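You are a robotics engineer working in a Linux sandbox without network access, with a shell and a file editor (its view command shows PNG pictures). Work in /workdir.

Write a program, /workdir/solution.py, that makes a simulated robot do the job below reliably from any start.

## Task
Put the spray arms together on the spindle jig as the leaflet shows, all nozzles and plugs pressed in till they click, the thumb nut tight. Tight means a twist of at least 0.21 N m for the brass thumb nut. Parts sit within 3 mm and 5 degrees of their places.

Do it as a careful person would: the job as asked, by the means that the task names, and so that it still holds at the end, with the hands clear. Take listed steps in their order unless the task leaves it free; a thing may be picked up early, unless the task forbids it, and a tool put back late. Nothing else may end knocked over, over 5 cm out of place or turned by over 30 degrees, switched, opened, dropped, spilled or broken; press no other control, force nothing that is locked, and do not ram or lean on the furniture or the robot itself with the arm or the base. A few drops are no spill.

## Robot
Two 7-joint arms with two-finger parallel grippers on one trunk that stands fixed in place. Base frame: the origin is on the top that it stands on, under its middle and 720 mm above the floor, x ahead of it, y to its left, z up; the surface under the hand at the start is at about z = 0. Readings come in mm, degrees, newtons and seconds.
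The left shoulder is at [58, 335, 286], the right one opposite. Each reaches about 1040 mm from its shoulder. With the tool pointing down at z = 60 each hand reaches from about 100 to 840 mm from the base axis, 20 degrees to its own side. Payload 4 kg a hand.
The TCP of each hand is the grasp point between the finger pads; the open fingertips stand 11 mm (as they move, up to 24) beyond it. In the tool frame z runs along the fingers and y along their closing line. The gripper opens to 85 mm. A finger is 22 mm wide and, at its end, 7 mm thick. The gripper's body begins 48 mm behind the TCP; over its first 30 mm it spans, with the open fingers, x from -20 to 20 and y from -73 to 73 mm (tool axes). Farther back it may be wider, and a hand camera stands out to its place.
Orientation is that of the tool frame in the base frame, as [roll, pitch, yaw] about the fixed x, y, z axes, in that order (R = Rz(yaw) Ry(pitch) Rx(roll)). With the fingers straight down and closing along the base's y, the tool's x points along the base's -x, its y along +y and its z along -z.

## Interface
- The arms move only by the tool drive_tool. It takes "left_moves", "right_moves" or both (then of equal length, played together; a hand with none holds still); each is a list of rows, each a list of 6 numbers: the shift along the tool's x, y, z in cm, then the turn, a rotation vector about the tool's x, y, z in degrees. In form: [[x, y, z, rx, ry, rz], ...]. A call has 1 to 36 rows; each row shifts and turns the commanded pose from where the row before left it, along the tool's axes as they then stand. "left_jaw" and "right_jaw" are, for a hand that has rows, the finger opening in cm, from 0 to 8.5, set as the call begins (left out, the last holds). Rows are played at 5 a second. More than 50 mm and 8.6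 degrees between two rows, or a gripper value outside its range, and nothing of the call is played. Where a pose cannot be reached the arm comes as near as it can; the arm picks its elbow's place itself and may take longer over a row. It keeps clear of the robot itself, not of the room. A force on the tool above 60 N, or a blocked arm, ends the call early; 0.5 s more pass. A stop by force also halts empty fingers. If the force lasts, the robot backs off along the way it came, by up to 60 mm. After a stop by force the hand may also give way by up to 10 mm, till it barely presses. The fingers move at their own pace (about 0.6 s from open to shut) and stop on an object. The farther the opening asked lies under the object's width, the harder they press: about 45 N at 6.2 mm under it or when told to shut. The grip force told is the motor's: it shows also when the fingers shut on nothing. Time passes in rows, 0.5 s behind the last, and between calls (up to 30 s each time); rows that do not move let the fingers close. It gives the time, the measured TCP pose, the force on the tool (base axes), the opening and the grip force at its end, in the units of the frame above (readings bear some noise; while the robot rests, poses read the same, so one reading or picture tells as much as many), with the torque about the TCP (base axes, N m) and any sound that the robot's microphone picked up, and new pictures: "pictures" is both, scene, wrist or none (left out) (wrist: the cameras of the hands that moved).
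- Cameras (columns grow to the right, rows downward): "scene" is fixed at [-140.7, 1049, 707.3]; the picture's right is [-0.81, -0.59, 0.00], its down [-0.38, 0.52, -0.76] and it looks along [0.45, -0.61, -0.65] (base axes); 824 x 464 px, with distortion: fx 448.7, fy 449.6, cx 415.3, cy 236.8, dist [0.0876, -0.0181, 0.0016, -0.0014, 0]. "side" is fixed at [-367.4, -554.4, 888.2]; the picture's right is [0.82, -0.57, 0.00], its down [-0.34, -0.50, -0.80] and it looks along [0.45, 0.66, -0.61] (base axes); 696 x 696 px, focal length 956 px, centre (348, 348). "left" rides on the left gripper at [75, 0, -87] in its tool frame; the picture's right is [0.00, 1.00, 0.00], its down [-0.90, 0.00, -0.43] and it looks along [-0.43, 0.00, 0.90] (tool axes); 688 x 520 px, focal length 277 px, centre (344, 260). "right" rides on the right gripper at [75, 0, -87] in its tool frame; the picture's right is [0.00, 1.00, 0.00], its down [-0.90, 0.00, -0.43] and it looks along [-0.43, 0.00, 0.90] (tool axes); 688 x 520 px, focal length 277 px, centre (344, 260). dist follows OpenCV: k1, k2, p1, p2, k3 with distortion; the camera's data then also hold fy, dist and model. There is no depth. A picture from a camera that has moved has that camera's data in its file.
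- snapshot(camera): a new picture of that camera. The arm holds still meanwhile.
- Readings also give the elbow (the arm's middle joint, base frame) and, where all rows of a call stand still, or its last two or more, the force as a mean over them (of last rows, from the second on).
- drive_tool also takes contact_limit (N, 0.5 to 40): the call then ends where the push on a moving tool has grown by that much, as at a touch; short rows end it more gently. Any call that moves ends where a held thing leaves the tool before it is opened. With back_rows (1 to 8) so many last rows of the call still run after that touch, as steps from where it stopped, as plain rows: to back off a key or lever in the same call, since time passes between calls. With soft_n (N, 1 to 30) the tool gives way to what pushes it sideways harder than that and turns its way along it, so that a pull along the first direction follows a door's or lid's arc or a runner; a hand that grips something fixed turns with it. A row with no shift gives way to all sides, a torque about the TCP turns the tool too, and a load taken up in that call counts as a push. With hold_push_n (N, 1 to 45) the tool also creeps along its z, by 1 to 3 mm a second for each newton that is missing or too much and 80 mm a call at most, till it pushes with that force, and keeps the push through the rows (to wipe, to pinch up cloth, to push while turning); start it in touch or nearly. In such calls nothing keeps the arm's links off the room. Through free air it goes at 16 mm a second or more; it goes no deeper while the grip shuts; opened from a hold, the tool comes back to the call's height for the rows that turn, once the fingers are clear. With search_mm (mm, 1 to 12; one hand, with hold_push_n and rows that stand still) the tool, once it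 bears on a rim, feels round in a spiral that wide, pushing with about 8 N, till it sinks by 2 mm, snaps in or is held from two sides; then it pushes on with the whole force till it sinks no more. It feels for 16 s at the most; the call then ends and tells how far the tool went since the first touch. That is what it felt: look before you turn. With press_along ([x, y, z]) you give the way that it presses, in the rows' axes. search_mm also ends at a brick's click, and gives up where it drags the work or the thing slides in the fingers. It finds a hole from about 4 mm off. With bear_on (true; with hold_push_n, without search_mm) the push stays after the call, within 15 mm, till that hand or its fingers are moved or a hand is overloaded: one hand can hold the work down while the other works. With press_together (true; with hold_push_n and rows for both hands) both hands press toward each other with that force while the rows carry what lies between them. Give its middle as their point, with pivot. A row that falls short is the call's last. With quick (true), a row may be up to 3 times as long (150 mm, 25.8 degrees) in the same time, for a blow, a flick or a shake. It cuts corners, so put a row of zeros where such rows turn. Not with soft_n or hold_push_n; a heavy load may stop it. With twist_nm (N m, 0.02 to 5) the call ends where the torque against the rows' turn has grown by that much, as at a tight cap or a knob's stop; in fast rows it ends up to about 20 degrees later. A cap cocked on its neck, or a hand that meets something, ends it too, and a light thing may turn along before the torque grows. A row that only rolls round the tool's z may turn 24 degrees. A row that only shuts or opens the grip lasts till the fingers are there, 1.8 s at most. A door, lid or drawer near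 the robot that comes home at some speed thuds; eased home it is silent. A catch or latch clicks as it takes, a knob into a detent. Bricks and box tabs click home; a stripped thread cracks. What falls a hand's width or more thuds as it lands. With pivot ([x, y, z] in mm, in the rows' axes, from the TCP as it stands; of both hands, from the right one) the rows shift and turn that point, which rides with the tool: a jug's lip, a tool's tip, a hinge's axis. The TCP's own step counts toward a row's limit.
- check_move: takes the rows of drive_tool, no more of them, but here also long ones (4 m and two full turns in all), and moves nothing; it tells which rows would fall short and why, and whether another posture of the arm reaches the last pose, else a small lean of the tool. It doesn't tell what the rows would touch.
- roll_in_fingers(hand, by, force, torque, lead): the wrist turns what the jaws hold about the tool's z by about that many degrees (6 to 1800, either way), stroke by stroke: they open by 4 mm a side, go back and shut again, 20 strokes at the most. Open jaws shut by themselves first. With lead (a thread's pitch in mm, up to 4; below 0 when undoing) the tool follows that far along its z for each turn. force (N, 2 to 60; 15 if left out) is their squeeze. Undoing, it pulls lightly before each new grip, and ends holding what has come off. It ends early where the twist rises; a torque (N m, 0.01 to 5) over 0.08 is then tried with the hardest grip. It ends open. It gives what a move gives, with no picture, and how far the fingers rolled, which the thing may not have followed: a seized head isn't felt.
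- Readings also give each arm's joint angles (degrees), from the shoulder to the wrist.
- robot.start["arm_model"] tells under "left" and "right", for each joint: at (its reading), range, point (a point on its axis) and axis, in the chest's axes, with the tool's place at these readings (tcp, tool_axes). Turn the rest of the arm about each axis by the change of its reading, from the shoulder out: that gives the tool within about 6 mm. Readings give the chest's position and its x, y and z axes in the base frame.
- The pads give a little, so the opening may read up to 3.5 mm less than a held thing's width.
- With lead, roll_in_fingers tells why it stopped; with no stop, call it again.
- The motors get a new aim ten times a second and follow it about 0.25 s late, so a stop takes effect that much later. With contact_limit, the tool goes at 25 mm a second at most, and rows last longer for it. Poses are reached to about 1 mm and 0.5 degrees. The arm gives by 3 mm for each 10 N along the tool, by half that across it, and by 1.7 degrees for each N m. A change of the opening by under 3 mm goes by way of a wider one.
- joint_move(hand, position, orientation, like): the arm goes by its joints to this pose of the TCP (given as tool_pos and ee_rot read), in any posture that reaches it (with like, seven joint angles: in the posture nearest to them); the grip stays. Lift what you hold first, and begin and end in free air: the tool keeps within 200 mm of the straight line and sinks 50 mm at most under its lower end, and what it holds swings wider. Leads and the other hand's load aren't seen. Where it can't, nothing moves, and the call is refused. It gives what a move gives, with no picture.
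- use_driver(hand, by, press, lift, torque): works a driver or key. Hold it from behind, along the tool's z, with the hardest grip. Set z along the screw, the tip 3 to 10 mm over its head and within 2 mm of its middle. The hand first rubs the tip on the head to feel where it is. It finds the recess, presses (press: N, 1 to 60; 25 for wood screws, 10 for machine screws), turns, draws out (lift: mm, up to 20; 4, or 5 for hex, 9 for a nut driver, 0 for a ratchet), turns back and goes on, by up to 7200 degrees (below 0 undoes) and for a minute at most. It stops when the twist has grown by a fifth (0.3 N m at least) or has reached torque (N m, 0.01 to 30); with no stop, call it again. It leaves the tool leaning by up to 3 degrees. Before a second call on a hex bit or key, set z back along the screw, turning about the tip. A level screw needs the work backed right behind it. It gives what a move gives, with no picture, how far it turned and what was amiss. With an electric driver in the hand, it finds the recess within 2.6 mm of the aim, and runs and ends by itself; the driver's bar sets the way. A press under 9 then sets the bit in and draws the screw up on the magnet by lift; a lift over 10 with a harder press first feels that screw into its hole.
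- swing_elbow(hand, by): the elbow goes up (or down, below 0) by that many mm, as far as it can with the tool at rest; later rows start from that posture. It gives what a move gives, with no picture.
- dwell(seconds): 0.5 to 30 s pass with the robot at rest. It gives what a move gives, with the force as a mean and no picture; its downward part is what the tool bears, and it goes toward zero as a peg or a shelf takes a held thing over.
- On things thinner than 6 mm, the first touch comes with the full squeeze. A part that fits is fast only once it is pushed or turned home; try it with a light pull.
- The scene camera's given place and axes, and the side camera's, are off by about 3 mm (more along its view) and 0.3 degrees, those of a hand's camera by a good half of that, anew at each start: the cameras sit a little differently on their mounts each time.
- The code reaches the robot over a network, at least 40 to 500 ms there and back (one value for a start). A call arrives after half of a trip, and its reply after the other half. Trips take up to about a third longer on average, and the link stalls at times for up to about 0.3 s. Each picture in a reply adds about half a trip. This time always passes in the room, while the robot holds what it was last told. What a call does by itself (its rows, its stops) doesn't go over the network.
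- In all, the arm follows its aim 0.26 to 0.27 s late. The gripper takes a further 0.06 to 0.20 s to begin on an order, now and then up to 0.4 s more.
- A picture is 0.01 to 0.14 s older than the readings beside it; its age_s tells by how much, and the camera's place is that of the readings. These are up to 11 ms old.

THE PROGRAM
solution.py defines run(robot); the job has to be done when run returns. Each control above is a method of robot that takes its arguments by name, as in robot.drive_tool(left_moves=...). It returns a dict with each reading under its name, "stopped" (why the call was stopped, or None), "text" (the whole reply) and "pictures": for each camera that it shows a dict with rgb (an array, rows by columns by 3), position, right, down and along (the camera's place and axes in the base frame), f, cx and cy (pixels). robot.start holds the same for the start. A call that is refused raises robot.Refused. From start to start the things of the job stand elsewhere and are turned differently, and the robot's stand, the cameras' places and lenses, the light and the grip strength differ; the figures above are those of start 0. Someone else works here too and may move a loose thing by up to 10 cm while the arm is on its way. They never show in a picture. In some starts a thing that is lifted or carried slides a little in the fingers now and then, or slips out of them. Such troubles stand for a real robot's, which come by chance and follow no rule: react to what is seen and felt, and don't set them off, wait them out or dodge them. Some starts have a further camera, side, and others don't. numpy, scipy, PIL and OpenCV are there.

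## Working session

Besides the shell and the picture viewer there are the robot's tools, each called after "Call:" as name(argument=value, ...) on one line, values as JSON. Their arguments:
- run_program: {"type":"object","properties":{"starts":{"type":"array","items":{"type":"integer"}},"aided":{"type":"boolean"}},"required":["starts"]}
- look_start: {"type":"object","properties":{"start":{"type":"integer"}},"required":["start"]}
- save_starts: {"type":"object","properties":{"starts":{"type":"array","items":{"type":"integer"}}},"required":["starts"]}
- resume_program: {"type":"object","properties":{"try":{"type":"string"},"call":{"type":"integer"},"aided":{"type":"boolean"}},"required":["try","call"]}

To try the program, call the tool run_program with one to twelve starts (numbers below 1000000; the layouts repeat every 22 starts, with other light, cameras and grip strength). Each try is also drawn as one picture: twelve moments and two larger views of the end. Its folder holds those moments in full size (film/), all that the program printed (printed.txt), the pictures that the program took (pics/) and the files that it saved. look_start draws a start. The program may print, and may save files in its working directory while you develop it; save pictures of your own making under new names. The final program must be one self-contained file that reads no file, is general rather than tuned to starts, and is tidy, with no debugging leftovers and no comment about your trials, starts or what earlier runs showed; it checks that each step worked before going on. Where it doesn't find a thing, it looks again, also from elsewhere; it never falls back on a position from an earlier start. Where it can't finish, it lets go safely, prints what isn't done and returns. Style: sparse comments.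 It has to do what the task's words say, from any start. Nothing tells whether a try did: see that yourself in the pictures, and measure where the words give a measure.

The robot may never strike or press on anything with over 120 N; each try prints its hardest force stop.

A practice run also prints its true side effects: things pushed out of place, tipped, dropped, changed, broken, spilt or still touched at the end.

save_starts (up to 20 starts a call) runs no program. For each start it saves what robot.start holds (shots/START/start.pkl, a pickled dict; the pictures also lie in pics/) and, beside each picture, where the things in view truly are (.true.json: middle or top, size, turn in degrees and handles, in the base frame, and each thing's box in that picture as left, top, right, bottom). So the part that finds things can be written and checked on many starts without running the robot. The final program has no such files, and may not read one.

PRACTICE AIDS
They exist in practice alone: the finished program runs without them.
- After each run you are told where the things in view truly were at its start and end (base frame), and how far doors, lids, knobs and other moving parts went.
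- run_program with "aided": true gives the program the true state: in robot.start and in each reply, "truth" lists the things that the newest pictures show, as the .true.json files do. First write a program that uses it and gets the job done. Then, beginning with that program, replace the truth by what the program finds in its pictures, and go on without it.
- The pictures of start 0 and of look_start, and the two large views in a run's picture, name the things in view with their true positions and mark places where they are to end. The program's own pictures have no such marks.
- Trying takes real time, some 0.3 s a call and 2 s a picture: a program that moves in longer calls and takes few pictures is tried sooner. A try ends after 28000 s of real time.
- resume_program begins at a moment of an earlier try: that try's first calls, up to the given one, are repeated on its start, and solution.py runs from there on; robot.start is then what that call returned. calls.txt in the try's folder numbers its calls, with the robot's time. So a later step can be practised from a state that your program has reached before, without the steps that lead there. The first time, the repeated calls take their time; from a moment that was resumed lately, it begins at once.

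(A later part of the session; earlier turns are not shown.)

Call:
run_program(starts=[4,16,17,7,21,8,9,1,3,5,12,13], aided=true)

```text
start 4: the program ran to its end; ended at 3046 s after 1051 calls; force stops 0; side effects: none; picture: runs/026_start4/film.png
truly, at the start (base frame, mm): wash arm middle [364.0, 497.0, 9.0], turned 2.0 degrees; rinse arm middle [342.0, 56.0, 8.0], turned -2.0 degrees; bearing bush middle [435.0, 574.0, 6.0], turned -75.0 degrees; spacer sleeve middle [308.0, 687.0, 14.0], turned -162.0 degrees; thrust ring middle [134.0, 14.0, 5.0], turned 34.0 degrees; wash nozzle middle [46.0, 589.0, 12.0], turned -94.0 degrees; wash nozzle middle [519.0, 552.0, 12.0], turned 102.0 degrees; wash nozzle middle [81.0, 445.0, 12.0], turned -40.0 degrees; large end plug middle [125.0, 710.0, 12.0], turned -130.0 degrees; wash nozzle middle [174.0, 377.0, 12.0], turned -112.0 degrees; wash nozzle middle [429.0, 693.0, 12.0], turned -3.0 degrees; wash nozzle middle [505.0, 601.0, 12.0], turned -60.0 degrees; large end plug middle [576.0, 537.0, 12.0], turned -142.0 degrees; rinse nozzle middle [184.0, 75.0, 12.0], turned 79.0 degrees; small end plug middle [79.0, -54.0, 12.0], turned 27.0 degrees; small end plug middle [398.0, 4.0, 12.0], turned -165.0 degrees
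truly, at the end (base frame, mm): wash arm middle [345.0, 269.0, 41.0], turned -90.0 degrees; rinse arm middle [391.0, 157.0, 57.0], turned -24.0 degrees; bearing bush middle [344.0, 270.0, 26.0], turned -77.0 degrees; spacer sleeve middle [345.0, 269.0, 64.0], turned 136.0 degrees; thrust ring middle [134.0, 14.0, 5.0], turned 34.0 degrees; wash nozzle middle [345.0, 348.0, 53.0], turned -85.0 degrees; wash nozzle middle [344.0, 191.0, 53.0], turned 111.0 degrees; wash nozzle middle [345.0, 319.0, 53.0], turned -41.0 degrees; large end plug middle [344.0, 129.0, 53.0], turned 112.0 degrees; wash nozzle middle [344.0, 161.0, 53.0], turned 0.0 degrees; wash nozzle middle [346.0, 377.0, 53.0], turned -1.0 degrees; wash nozzle middle [345.0, 219.0, 53.0], turned -110.0 degrees; large end plug middle [346.0, 409.0, 53.0], turned -122.0 degrees; rinse nozzle middle [184.0, 75.0, 12.0], turned 79.0 degrees; small end plug middle [79.0, -54.0, 12.0], turned 27.0 degrees; small end plug middle [398.0, 4.0, 12.0], turned -165.0 degrees
the bearing bush slipped out of the fingers
the wash arm slipped out of the fingers
the wash nozzle slipped out of the fingers
the wash nozzle slipped out of the fingers
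the large end plug slipped out of the fingers
the large end plug slipped out of the fingers
the large end plug slipped out of the fingers
the spacer sleeve slipped out of the fingers
the rinse arm slipped out of the fingers
the rinse arm could not be gripped
there is no room to grip the rinse arm
there is no room to grip the rinse arm
the rinse arm was not where it had been seen
the rinse arm was not found
there is no room to grip the rinse arm
the rinse arm was not found
the rinse arm was not found
there is no room to grip the rinse arm
the rinse arm could not be gripped
the rinse arm could not be gripped
the rinse arm was not where it had been seen
the rinse arm was not found
the rinse arm was not where it had been seen
the rinse arm was not found
the rinse arm was not found
Stopped: the rinse arm was not found.
Not done: fit 1 x rinse arm, fit 4 x rinse nozzle, fit 2 x small end plug, fit 1 x thrust ring, fit 1 x thumb nut, tighten the thumb nut.

start 16: the program ran to its end; ended at 1566 s after 439 calls; force stops 0; side effects: none; picture: runs/026_start16/film.png
truly, at the start (base frame, mm): wash arm middle [350.0, 592.0, 9.0], turned -2.0 degrees; rinse arm middle [353.0, 155.0, 8.0], turned 5.0 degrees; bearing bush middle [448.0, 732.0, 6.0], turned 135.0 degrees; spacer sleeve middle [438.0, 661.0, 14.0], turned 103.0 degrees; thrust ring middle [477.0, 81.0, 5.0], turned 87.0 degrees; wash nozzle middle [482.0, 680.0, 12.0], turned 12.0 degrees; wash nozzle middle [499.0, 812.0, 12.0], turned -110.0 degrees; wash nozzle middle [402.0, 826.0, 12.0], turned -92.0 degrees; large end plug middle [117.0, 748.0, 12.0], turned -133.0 degrees; wash nozzle middle [567.0, 697.0, 12.0], turned 48.0 degrees; wash nozzle middle [351.0, 835.0, 12.0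], turned 98.0 degrees; wash nozzle middle [87.0, 510.0, 12.0], turned -11.0 degrees; large end plug middle [153.0, 624.0, 12.0], turned -140.0 degrees; rinse nozzle middle [171.0, 303.0, 12.0], turned -120.0 degrees; small end plug middle [160.0, 13.0, 12.0], turned -4.0 degrees; small end plug middle [139.0, 355.0, 12.0], turned 179.0 degrees
truly, at the end (base frame, mm): wash arm middle [305.0, 535.0, 44.0], turned -33.0 degrees; rinse arm middle [353.0, 155.0, 8.0], turned 5.0 degrees; bearing bush middle [345.0, 370.0, 26.0], turned 140.0 degrees; spacer sleeve middle [438.0, 661.0, 14.0], turned 103.0 degrees; thrust ring middle [477.0, 81.0, 5.0], turned 87.0 degrees; wash nozzle middle [482.0, 680.0, 12.0], turned 12.0 degrees; wash nozzle middle [499.0, 812.0, 12.0], turned -110.0 degrees; wash nozzle middle [402.0, 826.0, 12.0], turned -92.0 degrees; large end plug middle [117.0, 748.0, 12.0], turned -133.0 degrees; wash nozzle middle [567.0, 697.0, 12.0], turned 48.0 degrees; wash nozzle middle [351.0, 835.0, 12.0], turned 98.0 degrees; wash nozzle middle [87.0, 510.0, 12.0], turned -11.0 degrees; large end plug middle [153.0, 624.0, 12.0], turned -140.0 degrees; rinse nozzle middle [171.0, 303.0, 12.0], turned -120.0 degrees; small end plug middle [160.0, 13.0, 12.0], turned -4.0 degrees; small end plug middle [139.0, 355.0, 12.0], turned 179.0 degrees
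the bearing bush slipped out of the fingers
the wash arm slipped out of the fingers
the wash arm was not found
the wash arm was not where it had been seen
the wash arm was not where it had been seen
the wash arm was not found
the wash arm was not found
the wash arm was not found
the wash arm was not where it had been seen
the wash arm was not found
the wash arm was not where it had been seen
the wash arm was not where it had been seen
the wash arm was not where it had been seen
Stopped: the wash arm was not where it had been seen.
Not done: fit 1 x wash arm, fit 6 x wash nozzle, fit 2 x large end plug, fit 1 x spacer sleeve, fit 1 x rinse arm, fit 4 x rinse nozzle, fit 2 x small end plug, fit 1 x thrust ring, fit 1 x thumb nut, tighten the thumb nut.

start 17: the program ran to its end; ended at 2076 s after 524 calls; force stops 0; side effects: none; picture: runs/026_start17/film.png
truly, at the start (base frame, mm): wash arm middle [350.0, 592.0, 9.0], turned -2.0 degrees; rinse arm middle [348.0, 140.0, 8.0], turned -4.0 degrees; bearing bush middle [455.0, 725.0, 6.0], turned -134.0 degrees; spacer sleeve middle [150.0, 562.0, 14.0], turned -79.0 degrees; thrust ring middle [450.0, 21.0, 5.0], turned 112.0 degrees; wash nozzle middle [350.0, 825.0, 12.0], turned 89.0 degrees; wash nozzle middle [87.0, 576.0, 12.0], turned -106.0 degrees; wash nozzle middle [475.0, 788.0, 12.0], turned -167.0 degrees; large end plug middle [83.0, 755.0, 12.0], turned -45.0 degrees; wash nozzle middle [583.0, 672.0, 12.0], turned 84.0 degrees; wash nozzle middle [301.0, 786.0, 12.0], turned 37.0 degrees; wash nozzle middle [234.0, 802.0, 12.0], turned -41.0 degrees; large end plug middle [176.0, 456.0, 12.0], turned 91.0 degrees; rinse nozzle middle [134.0, 154.0, 12.0], turned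 166.0 degrees; small end plug middle [173.0, 314.0, 12.0], turned 143.0 degrees; small end plug middle [92.0, 35.0, 12.0], turned 69.0 degrees
truly, at the end (base frame, mm): wash arm middle [302.0, 466.0, 33.0], turned -48.0 degrees; rinse arm middle [348.0, 140.0, 8.0], turned -4.0 degrees; bearing bush middle [379.0, 443.0, 17.0], turned 133.0 degrees; spacer sleeve middle [150.0, 562.0, 14.0], turned -79.0 degrees; thrust ring middle [450.0, 21.0, 5.0], turned 112.0 degrees; wash nozzle middle [350.0, 825.0, 12.0], turned 89.0 degrees; wash nozzle middle [87.0, 576.0, 12.0], turned -106.0 degrees; wash nozzle middle [475.0, 788.0, 12.0], turned -167.0 degrees; large end plug middle [83.0, 755.0, 12.0], turned -45.0 degrees; wash nozzle middle [583.0, 672.0, 12.0], turned 84.0 degrees; wash nozzle middle [301.0, 786.0, 12.0], turned 37.0 degrees; wash nozzle middle [234.0, 802.0, 12.0], turned -41.0 degrees; large end plug middle [176.0, 456.0, 12.0], turned 91.0 degrees; rinse nozzle middle [134.0, 154.0, 12.0], turned 166.0 degrees; small end plug middle [173.0, 314.0, 12.0], turned 143.0 degrees; small end plug middle [92.0, 35.0, 12.0], turned 69.0 degrees
the bearing bush slipped out of the fingers
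the wash arm slipped out of the fingers
the wash arm was not where it had been seen
the wash arm was not where it had been seen
the wash arm was not where it had been seen
the wash arm was not found
the wash arm was not found
the wash arm was not where it had been seen
the wash arm was not where it had been seen
the wash arm was not found
there is no room to grip the wash arm
the wash arm was not found
the wash arm was not found
the wash arm was not found
Stopped: the wash arm was not found.
Not done: fit 1 x wash arm, fit 6 x wash nozzle, fit 2 x large end plug, fit 1 x spacer sleeve, fit 1 x rinse arm, fit 4 x rinse nozzle, fit 2 x small end plug, fit 1 x thrust ring, fit 1 x thumb nut, tighten the thumb nut.

start 7: the program ran to its end; ended at 1928 s after 478 calls; force stops 0; side effects: none; picture: runs/026_start7/film.png
truly, at the start (base frame, mm): wash arm middle [207.0, 506.0, 9.0], turned 177.0 degrees; rinse arm middle [331.0, 56.0, 8.0], turned 1.0 degrees; bearing bush middle [609.0, 632.0, 6.0], turned -177.0 degrees; spacer sleeve middle [470.0, 580.0, 14.0], turned -170.0 degrees; thrust ring middle [443.0, -19.0, 5.0], turned -77.0 degrees; wash nozzle middle [212.0, 717.0, 12.0], turned -142.0 degrees; wash nozzle middle [165.0, 587.0, 12.0], turned 55.0 degrees; wash nozzle middle [106.0, 383.0, 12.0], turned 3.0 degrees; large end plug middle [534.0, 572.0, 12.0], turned 69.0 degrees; wash nozzle middle [170.0, 270.0, 12.0], turned 49.0 degrees; wash nozzle middle [499.0, 642.0, 12.0], turned -66.0 degrees; wash nozzle middle [341.0, 705.0, 12.0], turned 153.0 degrees; large end plug middle [663.0, 510.0, 12.0], turned -74.0 degrees; rinse nozzle middle [137.0, 163.0, 12.0], turned -8.0 degrees; small end plug middle [53.0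, -129.0, 12.0], turned 147.0 degrees; small end plug middle [135.0, 43.0, 12.0], turned -94.0 degrees
truly, at the end (base frame, mm): wash arm middle [363.0, 335.0, 42.0], turned 110.0 degrees; rinse arm middle [331.0, 56.0, 8.0], turned 1.0 degrees; bearing bush middle [344.0, 270.0, 26.0], turned 87.0 degrees; spacer sleeve middle [470.0, 580.0, 14.0], turned -170.0 degrees; thrust ring middle [443.0, -19.0, 5.0], turned -77.0 degrees; wash nozzle middle [212.0, 717.0, 12.0], turned -142.0 degrees; wash nozzle middle [165.0, 587.0, 12.0], turned 55.0 degrees; wash nozzle middle [106.0, 383.0, 12.0], turned 3.0 degrees; large end plug middle [534.0, 572.0, 12.0], turned 69.0 degrees; wash nozzle middle [170.0, 270.0, 12.0], turned 49.0 degrees; wash nozzle middle [499.0, 642.0, 12.0], turned -66.0 degrees; wash nozzle middle [341.0, 705.0, 12.0], turned 153.0 degrees; large end plug middle [663.0, 510.0, 12.0], turned -74.0 degrees; rinse nozzle middle [137.0, 163.0, 12.0], turned -8.0 degrees; small end plug middle [53.0, -129.0, 12.0], turned 147.0 degrees; small end plug middle [135.0, 43.0, 12.0], turned -94.0 degrees
the bearing bush slipped out of the fingers
the wash arm slipped out of the fingers
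the wash arm was not where it had been seen
the wash arm was not where it had been seen
the wash arm was not found
the wash arm was not where it had been seen
the wash arm was not found
the wash arm was not found
the wash arm was not where it had been seen
the wash arm was not found
the wash arm was not where it had been seen
there is no room to grip the wash arm
the wash arm was not where it had been seen
Stopped: the wash arm was not where it had been seen.
Not done: fit 1 x wash arm, fit 6 x wash nozzle, fit 2 x large end plug, fit 1 x spacer sleeve, fit 1 x rinse arm, fit 4 x rinse nozzle, fit 2 x small end plug, fit 1 x thrust ring, fit 1 x thumb nut, tighten the thumb nut.

start 21: the program ran to its end; ended at 905 s after 538 calls; force stops 0; side effects: rinse end is still touched; picture: runs/026_start21/film.png
truly, at the start (base frame, mm): wash arm middle [288.0, 542.0, 9.0], turned -1.0 degrees; rinse arm middle [275.0, 85.0, 8.0], turned -2.0 degrees; bearing bush middle [384.0, 644.0, 6.0], turned 65.0 degrees; spacer sleeve middle [467.0, 771.0, 14.0], turned 104.0 degrees; thrust ring middle [492.0, 63.0, 5.0], turned -70.0 degrees; wash nozzle middle [-18.0, 427.0, 12.0], turned 110.0 degrees; wash nozzle middle [98.0, 581.0, 12.0], turned 100.0 degrees; wash nozzle middle [279.0, 761.0, 12.0], turned 70.0 degrees; large end plug middle [389.0, 749.0, 12.0], turned -28.0 degrees; wash nozzle middle [247.0, 706.0, 16.0], turned 0.0 degrees; wash nozzle middle [101.0, 510.0, 12.0], turned -106.0 degrees; wash nozzle middle [603.0, 698.0, 12.0], turned -164.0 degrees; large end plug middle [531.0, 646.0, 12.0], turned 25.0 degrees; rinse nozzle middle [131.0, 228.0, 12.0], turned -69.0 degrees; small end plug middle [78.0, 247.0, 12.0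], turned -29.0 degrees; small end plug middle [-26.0, 138.0, 12.0], turned 142.0 degrees
truly, at the end (base frame, mm): wash arm middle [295.0, 320.0, 41.0], turned -90.0 degrees; rinse arm middle [294.0, 320.0, 86.0], turned 0.0 degrees; bearing bush middle [295.0, 320.0, 26.0], turned 136.0 degrees; spacer sleeve middle [296.0, 320.0, 64.0], turned 113.0 degrees; thrust ring middle [492.0, 63.0, 5.0], turned -70.0 degrees; wash nozzle middle [295.0, 370.0, 53.0], turned 54.0 degrees; wash nozzle middle [295.0, 399.0, 53.0], turned 125.0 degrees; wash nozzle middle [296.0, 212.0, 53.0], turned -104.0 degrees; large end plug middle [294.0, 460.0, 53.0], turned -75.0 degrees; wash nozzle middle [295.0, 428.0, 53.0], turned -17.0 degrees; wash nozzle middle [295.0, 270.0, 53.0], turned 152.0 degrees; wash nozzle middle [296.0, 241.0, 53.0], turned -140.0 degrees; large end plug middle [296.0, 180.0, 53.0], turned -108.0 degrees; rinse nozzle middle [243.0, 320.0, 96.0], turned -24.0 degrees; small end plug middle [174.0, 319.0, 96.0], turned -30.0 degrees; small end plug middle [315.0, 99.0, 57.0], turned 13.0 degrees
the bearing bush slipped out of the fingers
the wash arm slipped out of the fingers
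the large end plug slipped out of the fingers
the spacer sleeve slipped out of the fingers
the rinse arm slipped out of the fingers
the rinse nozzle slipped out of the fingers
the rinse nozzle slipped out of the fingers
the rinse nozzle was not where it had been seen
the robot refused a move (it found no way there; nothing moved)
the robot refused a move (it found no way there; nothing moved)
the robot refused a move (row 1 steps farther than a row can; nothing moved)
the robot refused a move (it found no way there; nothing moved)
the robot refused a move (it found no way there; nothing moved)
the robot refused a move (it found no way there; nothing moved)
the robot refused a move (it found no way there; nothing moved)
the robot refused a move (it found no way there; nothing moved)
the robot refused a move (it found no way there; nothing moved)
Stopped: the robot refused a move (it found no way there; nothing moved).
Stopped: the robot refused a move (it found no way there; nothing moved).
Not done: fit 1 x small end plug, fit 1 x thrust ring, fit 1 x thumb nut, tighten the thumb nut.

start 8: the program ran to its end; ended at 704 s after 204 calls; force stops 0; side effects: none; picture: runs/026_start8/film.png
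truly, at the start (base frame, mm): wash arm middle [295.0, 532.0, 9.0], turned 2.0 degrees; rinse arm middle [289.0, 96.0, 8.0], turned 6.0 degrees; bearing bush middle [408.0, 634.0, 6.0], turned 39.0 degrees; spacer sleeve middle [242.0, 749.0, 14.0], turned -45.0 degrees; thrust ring middle [54.0, 115.0, 5.0], turned -155.0 degrees; wash nozzle middle [127.0, 618.0, 12.0], turned -85.0 degrees; wash nozzle middle [452.0, 733.0, 12.0], turned 80.0 degrees; wash nozzle middle [506.0, 601.0, 12.0], turned 1.0 degrees; large end plug middle [36.0, 616.0, 12.0], turned -146.0 degrees; wash nozzle middle [329.0, 753.0, 12.0], turned 170.0 degrees; wash nozzle middle [129.0, 715.0, 12.0], turned -170.0 degrees; wash nozzle middle [372.0, 765.0, 12.0], turned 26.0 degrees; large end plug middle [193.0, 748.0, 12.0], turned -16.0 degrees; rinse nozzle middle [444.0, -9.0, 12.0], turned -102.0 degrees; small end plug middle [395.0, -29.0, 12.0], turned -27.0 degrees; small end plug middle [7.0, 225.0, 12.0], turned 167.0 degrees
truly, at the end (base frame, mm): wash arm middle [346.0, 687.0, 35.0], turned -32.0 degrees; rinse arm middle [289.0, 96.0, 8.0], turned 6.0 degrees; bearing bush middle [465.0, 410.0, 16.0], turned -28.0 degrees; spacer sleeve middle [230.0, 736.0, 14.0], turned -47.0 degrees; thrust ring middle [54.0, 115.0, 5.0], turned -155.0 degrees; wash nozzle middle [127.0, 618.0, 12.0], turned -85.0 degrees; wash nozzle middle [452.0, 733.0, 12.0], turned 80.0 degrees; wash nozzle middle [506.0, 601.0, 12.0], turned 1.0 degrees; large end plug middle [36.0, 616.0, 12.0], turned -146.0 degrees; wash nozzle middle [329.0, 753.0, 12.0], turned 170.0 degrees; wash nozzle middle [129.0, 715.0, 12.0], turned -170.0 degrees; wash nozzle middle [372.0, 765.0, 12.0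], turned 26.0 degrees; large end plug middle [193.0, 748.0, 12.0], turned -16.0 degrees; rinse nozzle middle [444.0, -9.0, 12.0], turned -102.0 degrees; small end plug middle [395.0, -29.0, 12.0], turned -27.0 degrees; small end plug middle [7.0, 225.0, 12.0], turned 167.0 degrees
the bearing bush slipped out of the fingers
the wash arm slipped out of the fingers
the wash arm was not where it had been seen
the wash arm slipped out of the fingers
the wash arm was not where it had been seen
there is no room to grip the wash arm
there is no room to grip the wash arm
there is no room to grip the wash arm
there is no room to grip the wash arm
there is no room to grip the wash arm
there is no room to grip the wash arm
Stopped: there is no room to grip the wash arm.
Not done: fit 1 x wash arm, fit 6 x wash nozzle, fit 2 x large end plug, fit 1 x spacer sleeve, fit 1 x rinse arm, fit 4 x rinse nozzle, fit 2 x small end plug, fit 1 x thrust ring, fit 1 x thumb nut, tighten the thumb nut.

start 9: the program ran to its end; ended at 1387 s after 630 calls; force stops 0; side effects: none; picture: runs/026_start9/film.png
truly, at the start (base frame, mm): wash arm middle [251.0, 470.0, 9.0], turned 1.0 degrees; rinse arm middle [272.0, 52.0, 8.0], turned 2.0 degrees; bearing bush middle [570.0, 672.0, 6.0], turned -104.0 degrees; spacer sleeve middle [493.0, 559.0, 14.0], turned 22.0 degrees; thrust ring middle [530.0, -7.0, 5.0], turned 117.0 degrees; wash nozzle middle [373.0, 630.0, 12.0], turned -173.0 degrees; wash nozzle middle [26.0, 543.0, 12.0], turned -103.0 degrees; wash nozzle middle [396.0, 700.0, 12.0], turned -23.0 degrees; large end plug middle [265.0, 727.0, 12.0], turned 0.0 degrees; wash nozzle middle [121.0, 677.0, 12.0], turned 70.0 degrees; wash nozzle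 middle [370.0, 557.0, 12.0], turned 98.0 degrees; wash nozzle middle [29.0, 642.0, 12.0], turned -103.0 degrees; large end plug middle [435.0, 546.0, 12.0], turned -50.0 degrees; rinse nozzle middle [472.0, 25.0, 12.0], turned -136.0 degrees; small end plug middle [377.0, -29.0, 12.0], turned 0.0 degrees; small end plug middle [450.0, -48.0, 12.0], turned -36.0 degrees
truly, at the end (base frame, mm): wash arm middle [295.0, 270.0, 41.0], turned -90.0 degrees; rinse arm middle [296.0, 270.0, 85.0], turned 0.0 degrees; bearing bush middle [295.0, 270.0, 26.0], turned 142.0 degrees; spacer sleeve middle [296.0, 270.0, 64.0], turned 0.0 degrees; thrust ring middle [295.0, 271.0, 97.0], turned 156.0 degrees; wash nozzle middle [296.0, 349.0, 53.0], turned 151.0 degrees; wash nozzle middle [296.0, 320.0, 53.0], turned -148.0 degrees; wash nozzle middle [296.0, 378.0, 53.0], turned -30.0 degrees; large end plug middle [296.0, 410.0, 53.0], turned -37.0 degrees; wash nozzle middle [295.0, 191.0, 53.0], turned -13.0 degrees; wash nozzle middle [295.0, 162.0, 53.0], turned 32.0 degrees; wash nozzle middle [295.0, 220.0, 53.0], turned 37.0 degrees; large end plug middle [295.0, 130.0, 53.0], turned -154.0 degrees; rinse nozzle middle [381.0, 270.0, 96.0], turned -96.0 degrees; small end plug middle [416.0, 270.0, 96.0], turned 68.0 degrees; small end plug middle [175.0, 270.0, 96.0], turned -108.0 degrees
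the bearing bush slipped out of the fingers
the wash arm slipped out of the fingers
the rinse arm slipped out of the fingers
the rinse nozzle slipped out of the fingers
the rinse nozzle was not where it had been seen
the rinse nozzle slipped out of the fingers
the small end plug was not where it had been seen
the small end plug slipped out of the fingers
the thrust ring slipped out of the fingers
The spray arms are assembled and the thumb nut is tight.

start 1: the program ran to its end; ended at 1654 s after 469 calls; force stops 0; side effects: wash end on the floor; picture: runs/026_start1/film.png
truly, at the start (base frame, mm): wash arm middle [334.0, 494.0, 9.0], turned -5.0 degrees; rinse arm middle [321.0, 45.0, 8.0], turned 11.0 degrees; bearing bush middle [471.0, 629.0, 6.0], turned 165.0 degrees; spacer sleeve middle [453.0, 570.0, 14.0], turned -18.0 degrees; thrust ring middle [171.0, -35.0, 5.0], turned -89.0 degrees; wash nozzle middle [263.0, 699.0, 12.0], turned -146.0 degrees; wash nozzle middle [179.0, 721.0, 12.0], turned -153.0 degrees; wash nozzle middle [496.0, 563.0, 12.0], turned -54.0 degrees; large end plug middle [144.0, 263.0, 12.0], turned -104.0 degrees; wash nozzle middle [399.0, 709.0, 12.0], turned 175.0 degrees; wash nozzle middle [178.0, 413.0, 12.0], turned -125.0 degrees; wash nozzle middle [185.0, 612.0, 12.0], turned 164.0 degrees; large end plug middle [326.0, 686.0, 12.0], turned 55.0 degrees; rinse nozzle middle [580.0, -111.0, 12.0], turned -39.0 degrees; small end plug middle [136.0, 182.0, 12.0], turned -16.0 degrees; small end plug middle [94.0, -26.0, 12.0], turned 166.0 degrees
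truly, at the end (base frame, mm): wash arm middle [266.0, 679.0, 25.0], turned 160.0 degrees; rinse arm middle [321.0, 45.0, 8.0], turned 11.0 degrees; bearing bush middle [378.0, 281.0, 17.0], turned 76.0 degrees; spacer sleeve middle [515.0, 595.0, 14.0], turned -47.0 degrees; thrust ring middle [171.0, -35.0, 5.0], turned -89.0 degrees; wash nozzle middle [100.0, 494.0, 8.0], turned 105.0 degrees; wash nozzle middle [128.0, 446.0, 8.0], turned 28.0 degrees; wash nozzle middle [496.0, 563.0, 12.0], turned -54.0 degrees; large end plug middle [144.0, 263.0, 12.0], turned -104.0 degrees; wash nozzle middle [399.0, 709.0, 12.0], turned 175.0 degrees; wash nozzle middle [178.0, 413.0, 12.0], turned -125.0 degrees; wash nozzle middle [185.0, 612.0, 12.0], turned 164.0 degrees; large end plug middle [-225.0, 786.0, -709.0], turned -114.0 degrees; rinse nozzle middle [580.0, -111.0, 12.0], turned -39.0 degrees; small end plug middle [136.0, 182.0, 12.0], turned -16.0 degrees; small end plug middle [94.0, -26.0, 12.0], turned 166.0 degrees
the bearing bush slipped out of the fingers
the wash arm slipped out of the fingers
there is no room to grip the wash arm
there is no room to grip the wash arm
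the wash arm was not where it had been seen
the wash arm was not where it had been seen
the wash arm was not found
the wash arm was not found
the wash arm was not found
the wash arm was not found
the wash arm was not found
the wash arm was not found
Stopped: the wash arm was not found.
Not done: fit 1 x wash arm, fit 6 x wash nozzle, fit 2 x large end plug, fit 1 x spacer sleeve, fit 1 x rinse arm, fit 4 x rinse nozzle, fit 2 x small end plug, fit 1 x thrust ring, fit 1 x thumb nut, tighten the thumb nut.

start 3: the program ran to its end; ended at 1825 s after 868 calls; force stops 0; side effects: none; picture: runs/026_start3/film.png
truly, at the start (base frame, mm): wash arm middle [262.0, 580.0, 9.0], turned 5.0 degrees; rinse arm middle [356.0, 162.0, 8.0], turned 1.0 degrees; bearing bush middle [144.0, 680.0, 6.0], turned 46.0 degrees; spacer sleeve middle [505.0, 621.0, 14.0], turned -163.0 degrees; thrust ring middle [83.0, 91.0, 5.0], turned -162.0 degrees; wash nozzle middle [470.0, 677.0, 12.0], turned 59.0 degrees; wash nozzle middle [555.0, 688.0, 12.0], turned 128.0 degrees; wash nozzle middle [515.0, 723.0, 12.0], turned -21.0 degrees; large end plug middle [258.0, 805.0, 12.0], turned 178.0 degrees; wash nozzle middle [96.0, 684.0, 12.0], turned 13.0 degrees; wash nozzle middle [430.0, 649.0, 12.0], turned -92.0 degrees; wash nozzle middle [321.0, 815.0, 12.0], turned 0.0 degrees; large end plug middle [372.0, 837.0, 12.0], turned -33.0 degrees; rinse nozzle middle [162.0, 195.0, 12.0], turned -4.0 degrees; small end plug middle [160.0, 362.0, 12.0], turned -148.0 degrees; small end plug middle [501.0, 8.0, 12.0], turned -159.0 degrees
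truly, at the end (base frame, mm): wash arm middle [348.0, 371.0, 41.0], turned -90.0 degrees; rinse arm middle [348.0, 371.0, 85.0], turned -1.0 degrees; spacer sleeve middle [348.0, 371.0, 64.0], turned 58.0 degrees; thrust ring middle [347.0, 371.0, 97.0], turned -36.0 degrees; wash nozzle middle [348.0, 263.0, 53.0], turned 13.0 degrees; wash nozzle middle [348.0, 479.0, 53.0], turned 113.0 degrees; wash nozzle middle [348.0, 450.0, 53.0], turned -37.0 degrees; large end plug middle [348.0, 231.0, 53.0], turned 167.0 degrees; wash nozzle middle [348.0, 321.0, 53.0], turned -1.0 degrees; wash nozzle middle [348.0, 292.0, 53.0], turned -128.0 degrees; wash nozzle middle [348.0, 421.0, 53.0], turned -59.0 degrees; large end plug middle [348.0, 511.0, 53.0], turned -65.0 degrees; rinse nozzle middle [433.0, 370.0, 96.0], turned -96.0 degrees; small end plug middle [228.0, 372.0, 96.0], turned 137.0 degrees; small end plug middle [468.0, 369.0, 96.0], turned -37.0 degrees; rinse nozzle middle [296.0, 371.0, 96.0], turned 35.0 degrees
the bearing bush slipped out of the fingers
the wash arm slipped out of the fingers
the wash arm slipped out of the fingers
the large end plug slipped out of the fingers
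the spacer sleeve slipped out of the fingers
the rinse arm slipped out of the fingers
the rinse nozzle slipped out of the fingers
the rinse nozzle slipped out of the fingers
the rinse nozzle was not where it had been seen
the rinse nozzle was not where it had been seen
the rinse nozzle slipped out of the fingers
the rinse nozzle slipped out of the fingers
there is no room to grip the rinse nozzle
the small end plug slipped out of the fingers
the thrust ring slipped out of the fingers
there is no room to grip the thrust ring
the thumb nut slipped out of the fingers
the thumb nut was not where it had been seen
the thumb nut was not where it had been seen
The spray arms are assembled and the thumb nut is tight.

start 5: the program ran to its end; ended at 1210 s after 574 calls; force stops 0; side effects: none; picture: runs/026_start5/film.png
truly, at the start (base frame, mm): wash arm middle [345.0, 512.0, 9.0], turned 1.0 degrees; rinse arm middle [353.0, 73.0, 8.0], turned -2.0 degrees; bearing bush middle [574.0, 627.0, 6.0], turned 165.0 degrees; spacer sleeve middle [510.0, 713.0, 14.0], turned -49.0 degrees; thrust ring middle [108.0, -78.0, 5.0], turned -138.0 degrees; wash nozzle middle [285.0, 717.0, 12.0], turned -78.0 degrees; wash nozzle middle [143.0, 459.0, 12.0], turned 67.0 degrees; wash nozzle middle [55.0, 459.0, 12.0], turned -14.0 degrees; large end plug middle [121.0, 628.0, 12.0], turned -155.0 degrees; wash nozzle middle [332.0, 704.0, 12.0], turned -68.0 degrees; wash nozzle middle [112.0, 579.0, 12.0], turned 14.0 degrees; wash nozzle middle [126.0, 674.0, 12.0], turned -31.0 degrees; large end plug middle [495.0, 589.0, 12.0], turned -40.0 degrees; rinse nozzle middle [560.0, -93.0, 12.0], turned -95.0 degrees; small end plug middle [275.0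, 11.0, 12.0], turned 35.0 degrees; small end plug middle [404.0, -42.0, 12.0], turned 86.0 degrees
truly, at the end (base frame, mm): wash arm middle [345.0, 271.0, 41.0], turned -90.0 degrees; rinse arm middle [344.0, 271.0, 86.0], turned 0.0 degrees; bearing bush middle [345.0, 271.0, 26.0], turned 170.0 degrees; spacer sleeve middle [344.0, 270.0, 64.0], turned -113.0 degrees; thrust ring middle [108.0, -78.0, 5.0], turned -138.0 degrees; wash nozzle middle [344.0, 221.0, 53.0], turned 152.0 degrees; wash nozzle middle [344.0, 163.0, 53.0], turned 78.0 degrees; wash nozzle middle [345.0, 321.0, 53.0], turned -16.0 degrees; large end plug middle [344.0, 131.0, 53.0], turned 73.0 degrees; wash nozzle middle [344.0, 191.0, 53.0], turned -170.0 degrees; wash nozzle middle [345.0, 350.0, 53.0], turned 41.0 degrees; wash nozzle middle [345.0, 379.0, 53.0], turned -40.0 degrees; large end plug middle [345.0, 411.0, 53.0], turned -67.0 degrees; rinse nozzle middle [429.0, 271.0, 95.0], turned -75.0 degrees; small end plug middle [275.0, 11.0, 12.0], turned 35.0 degrees; small end plug middle [404.0, -42.0, 12.0], turned 86.0 degrees
the bearing bush was not where it had been seen
the bearing bush was not where it had been seen
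the bearing bush slipped out of the fingers
the wash arm slipped out of the fingers
the large end plug slipped out of the fingers
the large end plug slipped out of the fingers
the rinse arm could not be gripped
the rinse arm slipped out of the fingers
the rinse nozzle slipped out of the fingers
the rinse nozzle slipped out of the fingers
there is no room to grip the rinse nozzle
the rinse nozzle was not where it had been seen
there is no room to grip the rinse nozzle
there is no room to grip the rinse nozzle
there is no room to grip the rinse nozzle
there is no room to grip the rinse nozzle
there is no room to grip the rinse nozzle
Stopped: there is no room to grip the rinse nozzle.
Not done: fit 1 x rinse nozzle, fit 2 x small end plug, fit 1 x thrust ring, fit 1 x thumb nut, tighten the thumb nut.

start 12: the program ran to its end; ended at 1488 s after 613 calls; force stops 0; side effects: none; picture: runs/026_start12/film.png
truly, at the start (base frame, mm): wash arm middle [339.0, 608.0, 9.0], turned -4.0 degrees; rinse arm middle [319.0, 169.0, 8.0], turned 3.0 degrees; bearing bush middle [593.0, 630.0, 6.0], turned -12.0 degrees; spacer sleeve middle [540.0, 640.0, 14.0], turned -55.0 degrees; thrust ring middle [582.0, 30.0, 5.0], turned -39.0 degrees; wash nozzle middle [231.0, 808.0, 12.0], turned 106.0 degrees; wash nozzle middle [345.0, 807.0, 12.0], turned -73.0 degrees; wash nozzle middle [67.0, 677.0, 12.0], turned 132.0 degrees; large end plug middle [414.0, 823.0, 12.0], turned -16.0 degrees; wash nozzle middle [126.0, 679.0, 12.0], turned -135.0 degrees; wash nozzle middle [622.0, 728.0, 12.0], turned 114.0 degrees; wash nozzle middle [123.0, 453.0, 12.0], turned 115.0 degrees; large end plug middle [426.0, 764.0, 12.0], turned -22.0 degrees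; rinse nozzle middle [420.0, 113.0, 12.0], turned 88.0 degrees; small end plug middle [491.0, 75.0, 12.0], turned -26.0 degrees; small end plug middle [168.0, 66.0, 12.0], turned 135.0 degrees
truly, at the end (base frame, mm): wash arm middle [345.0, 371.0, 41.0], turned -90.0 degrees; rinse arm middle [345.0, 370.0, 85.0], turned 0.0 degrees; bearing bush middle [345.0, 370.0, 26.0], turned -86.0 degrees; spacer sleeve middle [345.0, 370.0, 64.0], turned 4.0 degrees; thrust ring middle [345.0, 370.0, 97.0], turned 16.0 degrees; wash nozzle middle [345.0, 421.0, 53.0], turned 41.0 degrees; wash nozzle middle [345.0, 450.0, 53.0], turned -120.0 degrees; wash nozzle middle [346.0, 292.0, 53.0], turned 18.0 degrees; large end plug middle [346.0, 231.0, 53.0], turned -65.0 degrees; wash nozzle middle [346.0, 263.0, 53.0], turned -145.0 degrees; wash nozzle middle [345.0, 479.0, 53.0], turned 135.0 degrees; wash nozzle middle [345.0, 321.0, 53.0], turned 37.0 degrees; large end plug middle [345.0, 511.0, 53.0], turned 1.0 degrees; rinse nozzle middle [430.0, 370.0, 96.0], turned -156.0 degrees; small end plug middle [225.0, 370.0, 95.0], turned 11.0 degrees; small end plug middle [465.0, 370.0, 96.0], turned 160.0 degrees
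the wash arm was not where it had been seen
the wash arm slipped out of the fingers
the wash arm was not where it had been seen
the large end plug was not where it had been seen
the spacer sleeve slipped out of the fingers
the rinse arm slipped out of the fingers
the rinse nozzle slipped out of the fingers
the thrust ring slipped out of the fingers
The spray arms are assembled and the thumb nut is tight.

start 13: the program ran to its end; ended at 1974 s after 800 calls; force stops 0; side effects: none; picture: runs/026_start13/film.png
truly, at the start (base frame, mm): wash arm middle [341.0, 500.0, 9.0], turned -7.0 degrees; rinse arm middle [351.0, 66.0, 8.0], turned -1.0 degrees; bearing bush middle [552.0, 670.0, 6.0], turned -21.0 degrees; spacer sleeve middle [383.0, 724.0, 14.0], turned -151.0 degrees; thrust ring middle [412.0, -61.0, 5.0], turned -66.0 degrees; wash nozzle middle [255.0, 694.0, 12.0], turned -49.0 degrees; wash nozzle middle [137.0, 247.0, 12.0], turned 68.0 degrees; wash nozzle middle [137.0, 345.0, 12.0], turned -101.0 degrees; large end plug middle [141.0, 722.0, 12.0], turned -64.0 degrees; wash nozzle middle [150.0, 670.0, 12.0], turned -1.0 degrees; wash nozzle middle [249.0, 744.0, 12.0], turned -85.0 degrees; wash nozzle middle [536.0, 524.0, 12.0], turned 177.0 degrees; large end plug middle [439.0, 659.0, 12.0], turned 115.0 degrees; rinse nozzle middle [165.0, 149.0, 12.0], turned 107.0 degrees; small end plug middle [126.0, 68.0, 12.0], turned -87.0 degrees; small end plug middle [175.0, 210.0, 12.0], turned 94.0 degrees
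truly, at the end (base frame, mm): wash arm middle [345.0, 271.0, 41.0], turned 90.0 degrees; rinse arm middle [345.0, 270.0, 85.0], turned 0.0 degrees; bearing bush middle [345.0, 271.0, 26.0], turned -138.0 degrees; spacer sleeve middle [344.0, 270.0, 64.0], turned -154.0 degrees; thrust ring middle [345.0, 269.0, 97.0], turned 3.0 degrees; wash nozzle middle [345.0, 221.0, 53.0], turned 175.0 degrees; wash nozzle middle [346.0, 350.0, 53.0], turned 112.0 degrees; wash nozzle middle [345.0, 321.0, 53.0], turned -55.0 degrees; large end plug middle [346.0, 411.0, 53.0], turned 171.0 degrees; wash nozzle middle [346.0, 379.0, 53.0], turned -82.0 degrees; wash nozzle middle [345.0, 192.0, 53.0], turned 114.0 degrees; wash nozzle middle [345.0, 163.0, 53.0], turned -3.0 degrees; large end plug middle [345.0, 131.0, 53.0], turned -23.0 degrees; rinse nozzle middle [260.0, 269.0, 96.0], turned 119.0 degrees; small end plug middle [465.0, 270.0, 96.0], turned -87.0 degrees; small end plug middle [225.0, 269.0, 96.0], turned -99.0 degrees
the bearing bush slipped out of the fingers
the wash arm slipped out of the fingers
the wash nozzle slipped out of the fingers
the wash nozzle slipped out of the fingers
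the wash nozzle slipped out of the fingers
the wash nozzle slipped out of the fingers
the wash nozzle slipped out of the fingers
the wash nozzle was not where it had been seen
the wash nozzle was not where it had been seen
the spacer sleeve slipped out of the fingers
the rinse arm slipped out of the fingers
the small end plug was not where it had been seen
the rinse nozzle slipped out of the fingers
the rinse nozzle was not where it had been seen
the small end plug slipped out of the fingers
there is no room to grip the small end plug
the thrust ring slipped out of the fingers
the thumb nut slipped out of the fingers
The spray arms are assembled and the thumb nut is tight.
```

```bash
cd /workdir; ls runs/026_start16 | head; for s in 16 17 7; do echo == $s; grep -n -v '^  [0-9]\|^  look\|^found [^w]\|^found wash n\|beside\|   load\|   held\|elbow' runs/026_start$s/log.txt | awk '/FORCED DROP wash arm/{f=1} f' | head -28 | cut -c1-170; done
```

```text
calls.txt
film
film.png
log.txt
pics
printed.txt
solution.py
== 16
98:FORCED DROP wash arm 0.55 [294.4 544.9 140.2 149.6   6.4  -0.1]
101:TROUBLE the wash arm slipped out of the fingers
108:   TRUTH wash arm [([305.0, 535.0, 44.0], 90)]
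113:jig again [-0.05  0.22] [0. 0.] [0.7  0.72 0.72]
114:   inspect wash arm [ 0.23 -0.   -0.28] 0.07
122:   spare wash arm [288.2 354.6  91. ] 0.32 1
123:   spare wash arm [293.9 350.6  88.6] 0.31 1
126:   spare wash arm [480.2 405.3  23. ] 0.44 1
127:   spare wash arm [480.3 405.3  22.9] 0.44 1
128:   spare wash arm [480.2 408.6  22.7] 0.43 1
129:   spare wash arm [481.1 420.2  20.1] 0.36 1
132:   spare wash arm [477.1 422.1  24.4] 0.3 1
192:jig again [ 0.   -0.08] [0. 0.] [0.69 0.7  0.7 ]
193:   inspect wash arm [-0.29  0.09 -1.69] 0.07
194:TROUBLE the wash arm was not found
201:jig again [-0.01  0.11] [0. 0.] [0.71 0.71 0.71]
202:   inspect wash arm [ 0.25  0.07 -0.58] 0.06
207:found wash arm [329.7 520.4  77. ] 0.51 1
208:plan wash arm [329.66 520.39  77.  ] room 7.0 [326.53 532.23  98.27 -65.88  29.61   0.  ] stance 1 relay
213:   confirm wash arm [-1.26  2.1 ] [0.08 0.08]
218:found wash arm [324.7 332.7  93.3] 0.48 1
219:TROUBLE the wash arm was not where it had been seen
226:jig again [-0.    0.02] [0. 0.] [0.67 0.67 0.67]
227:   inspect wash arm [-0.17 -0.49 -2.47] 0.08
228:plan wash arm [324.69 332.74  93.34] room 7.0 [323.93 320.81 114.81  77.8   28.84  -0.  ] stance 1 relay
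231:   confirm wash arm [0.27 1.35] [0.06 0.06]
236:   spare wash arm [318.  173.1  76.2] 0.32 1
241:TROUBLE the wash arm was not where it had been seen
== 17
94:FORCED DROP wash arm 0.8 [304.8 561.  179.  131.  -16.1  -0.3]
97:TROUBLE the wash arm slipped out of the fingers
105:   TRUTH wash arm [([302.0, 466.0, 33.0], 90)]
110:jig again [0.   0.09] [0. 0.] [0.8 0.8 0.8]
111:   inspect wash arm [0.44 0.04 0.76] 0.09
167:found wash arm [348.8 521.2  61.3] 0.45 1
168:plan wash arm [348.79 521.17  61.31] room 7.0 [346.87 531.62  83.54 -73.84  25.44  -0.  ] stance 1 relay
171:   confirm wash arm [-0.58  0.94] [0.1 0.1]
180:TROUBLE the wash arm was not where it had been seen
187:found wash arm [389.3 524.1  62.8] 0.47 1
188:plan wash arm [389.35 524.12  62.82] room 7.0 [399.57 519.55  84.34 138.51  26.41   0.  ] stance 1 relay
191:   confirm wash arm [ 0.16 -0.64] [0.08 0.08]
200:TROUBLE the wash arm was not where it had been seen
207:found wash arm [391.8 863.6  80.7] 0.53 1
208:plan wash arm [391.76 863.57  80.68] room 7.0 [392.98 871.14 105.06  27.62  16.94   0.  ] stance 1 relay
211:   confirm wash arm [-1.01  1.1 ] [0.13 0.21]
216:   spare wash arm [419.8 927.7   0. ] 0.41 1
219:   spare wash arm [431.7 928.2  18. ] 0.42 -1
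220:   spare wash arm [419.5 927.9  -0. ] 0.39 1
221:   spare wash arm [449.6 928.3   0. ] 0.38 1
222:   spare wash arm [388.3 927.9  -0. ] 0.37 1
227:   spare wash arm [419.5 927.9  -0. ] 0.39 1
228:   spare wash arm [449.6 928.3   0. ] 0.38 1
229:   spare wash arm [386.  927.9  -0. ] 0.36 1
230:   spare wash arm [375.2 927.8  -0. ] 0.36 1
231:TROUBLE the wash arm was not where it had been seen
294:jig again [-0.29  0.03] [0. 0.] [0.7  0.75 0.75]
295:   inspect wash arm [-0.03  0.51 -1.21] 0.11
== 7
98:FORCED DROP wash arm 0.98 [346.7 345.7 189.5 112.8  39.9   0.1]
101:TROUBLE the wash arm slipped out of the fingers
106:   TRUTH wash arm [([363.0, 335.0, 42.0], 87)]
111:jig again [-0.14 -0.1 ] [0. 0.] [0.73 0.74 0.74]
112:   inspect wash arm [ 0.16 -0.44 -0.66] 0.11
119:found wash arm [361.3  75.4  90.9] 0.47 1
120:plan wash arm [361.32  75.38  90.93] room 7.0 [359.46  66.09 113.68  72.8   22.51  -0.  ] stance 1 relay
123:   confirm wash arm [-2.11 -5.36] [0.11 0.11]
130:   spare wash arm [ 373.5 -130.2   18. ] 0.4 -1
133:TROUBLE the wash arm was not where it had been seen
140:jig again [-0.08 -0.14] [0. 0.] [0.73 0.73 0.73]
141:   inspect wash arm [ 0.05 -0.77 -1.18] 0.11
198:found wash arm [328.1 435.3  88.6] 0.47 1
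199:plan wash arm [328.1  435.25  88.58] room 7.0 [322.57 446.   109.3  -42.01  28.6   -0.  ] stance 1 relay
202:   confirm wash arm [ 0.72 -2.01] [0.14 0.14]
207:   spare wash arm [380.5 342.1  32.9] 0.38 1
208:   spare wash arm [381.  341.9  33.5] 0.38 1
209:   spare wash arm [379.1 342.3  31.1] 0.38 1
210:   spare wash arm [379.1 342.3  31. ] 0.38 1
217:TROUBLE the wash arm was not where it had been seen
226:jig again [-0.25 -0.16] [0. 0.] [0.7  0.73 0.73]
227:   inspect wash arm [0.24 0.43 0.71] 0.1
234:   spare wash arm [385.8 414.   88.3] 0.43 1
237:   spare wash arm [376.7 411.2  67.9] 0.34 1
286:   spare wash arm [277.8 419.8  69. ] 0.42 1
291:   spare wash arm [489.3 269.1  18. ] 0.34 -1
292:   spare wash arm [489.1 277.6  18. ] 0.34 -1
301:jig again [-0.14 -0.07] [0. 0.] [0.69 0.7  0.7 ]
```

```bash
cd /workdir; ls runs/026_start16/film runs/026_start16/pics | head -30; for s in 4 8 1 21 9 3 5 12 13; do echo == $s; grep -h 'FORCED DROP \(wash\|rinse\) arm\|TRUTH \(wash\|rinse\) arm' runs/026_start$s/log.txt | cut -c1-120 | uniq | head -8; done
```

```text
runs/026_start16/film:
00_0s.png
01_26s.png
02_90s.png
03_116s.png
04_186s.png
05_276s.png
06_437s.png
07_596s.png
08_854s.png
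09_1100s.png
10_1479s.png
11_1566s.png

runs/026_start16/pics:
000_left.json
000_left.png
000_right.json
000_right.png
000_scene.json
000_scene.png
000_side.json
000_side.png
004_left.json
004_left.png
006_left.json
006_left.png
009_left.json
009_left.png
011_left.json
== 4
FORCED DROP wash arm 0.17 [358.5 492.2  83.7 178.   34.3  -0.3]
   TRUTH wash arm [([353.0, 492.0, 9.0], 0)]
   TRUTH wash arm [([343.0, 270.0, 144.0], 0)]
   TRUTH wash arm [([346.0, 270.0, 41.0], 0)]
   TRUTH wash arm [([344.0, 270.0, 41.0], 0)]
FORCED DROP rinse arm 0.67 [329.7 114.5 117.8 178.4  -0.   -0.2]
   TRUTH rinse arm [([388.0, 161.0, 55.0], 44)]
   TRUTH rinse arm [([389.0, 162.0, 56.0], 64)]
== 8
FORCED DROP wash arm 0.81 [370.  408.4 142.3 128.1  39.6  -0.1]
   TRUTH wash arm [([432.0, 435.0, 17.0], 156)]
   TRUTH wash arm [([430.0, 431.0, 16.0], 162)]
   TRUTH wash arm [([452.0, 638.0, 40.0], 168)]
   TRUTH wash arm [([450.0, 636.0, 9.0], 180)]
   TRUTH wash arm [([417.0, 581.0, 201.0], 90)]
   TRUTH wash arm [([346.0, 687.0, 35.0], 85)]
== 1
FORCED DROP wash arm 0.87 [355.5 501.6 200.5 133.8 -24.1   0.3]
   TRUTH wash arm [([475.0, 415.0, 14.0], 166)]
   TRUTH wash arm [([467.0, 650.0, 53.0], 174)]
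   TRUTH wash arm [([465.0, 651.0, 9.0], 180)]
   TRUTH wash arm [([465.0, 650.0, 199.0], 90)]
   TRUTH wash arm [([466.0, 649.0, 156.0], 90)]
   TRUTH wash arm [([266.0, 679.0, 25.0], 76)]
== 21
FORCED DROP wash arm 1.0 [295.7 314.5 163.4  90.1  39.6  -0.1]
   TRUTH wash arm [([295.0, 320.0, 41.0], 0)]
   TRUTH wash arm [([295.0, 321.0, 41.0], 0)]
   TRUTH wash arm [([296.0, 320.0, 41.0], 0)]
   TRUTH wash arm [([296.0, 321.0, 41.0], 0)]
FORCED DROP rinse arm 0.08 [298.3 108.4  94.9 178.1  10.    0.4]
   TRUTH rinse arm [([305.0, 120.0, 8.0], 0)]
   TRUTH rinse arm [([294.0, 320.0, 140.0], 0)]
== 9
FORCED DROP wash arm 0.99 [374.5 314.2 154.9 112.6  40.2   0. ]
   TRUTH wash arm [([367.0, 324.0, 20.0], 0)]
   TRUTH wash arm [([257.0, 488.0, 54.0], 0)]
   TRUTH wash arm [([257.0, 490.0, 9.0], 0)]
   TRUTH wash arm [([294.0, 272.0, 143.0], 1)]
   TRUTH wash arm [([295.0, 270.0, 41.0], 0)]
   TRUTH wash arm [([296.0, 271.0, 41.0], 0)]
   TRUTH wash arm [([295.0, 270.0, 41.0], 0)]
== 3
FORCED DROP wash arm 0.92 [ 336.   432.8  178.8 -112.9   40.    -0.1]
   TRUTH wash arm [([323.0, 402.0, 38.0], 159)]
   TRUTH wash arm [([280.0, 537.0, 58.0], 174)]
   TRUTH wash arm [([294.0, 588.0, 9.0], 180)]
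   TRUTH wash arm [([305.0, 590.0, 201.0], 90)]
   TRUTH wash arm [([306.0, 589.0, 156.0], 90)]
   TRUTH wash arm [([263.0, 590.0, 53.0], 1)]
   TRUTH wash arm [([264.0, 589.0, 9.0], 0)]
== 5
FORCED DROP wash arm 0.82 [380.2 360.5 141.9 128.4  39.9   0.2]
   TRUTH wash arm [([348.0, 410.0, 45.0], 16)]
   TRUTH wash arm [([346.0, 488.0, 55.0], 14)]
   TRUTH wash arm [([343.0, 492.0, 9.0], 0)]
   TRUTH wash arm [([428.0, 509.0, 53.0], 0)]
   TRUTH wash arm [([423.0, 511.0, 9.0], 0)]
   TRUTH wash arm [([342.0, 270.0, 141.0], 0)]
   TRUTH wash arm [([344.0, 270.0, 41.0], 0)]
== 12
FORCED DROP wash arm 0.21 [318.4 597.1  82.7 -11.9  -0.4  -0.3]
   TRUTH wash arm [([279.0, 604.0, 9.0], 0)]
   TRUTH wash arm [([286.0, 589.0, 203.0], 90)]
   TRUTH wash arm [([285.0, 591.0, 156.0], 90)]
   TRUTH wash arm [([285.0, 591.0, 54.0], 179)]
   TRUTH wash arm [([285.0, 590.0, 9.0], 180)]
   TRUTH wash arm [([485.0, 710.0, 54.0], 180)]
   TRUTH wash arm [([465.0, 650.0, 205.0], 90)]
== 13
FORCED DROP wash arm 0.98 [356.5 504.8 208.8 129.7 -31.   -0.3]
   TRUTH wash arm [([448.0, 382.0, 19.0], 10)]
   TRUTH wash arm [([507.0, 590.0, 53.0], 8)]
   TRUTH wash arm [([506.0, 588.0, 9.0], 0)]
   TRUTH wash arm [([343.0, 272.0, 143.0], 0)]
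   TRUTH wash arm [([345.0, 270.0, 41.0], 0)]
   TRUTH wash arm [([345.0, 271.0, 41.0], 0)]
FORCED DROP rinse arm 0.75 [330.7 121.9 118.2 178.8  -0.2  -0.1]
```

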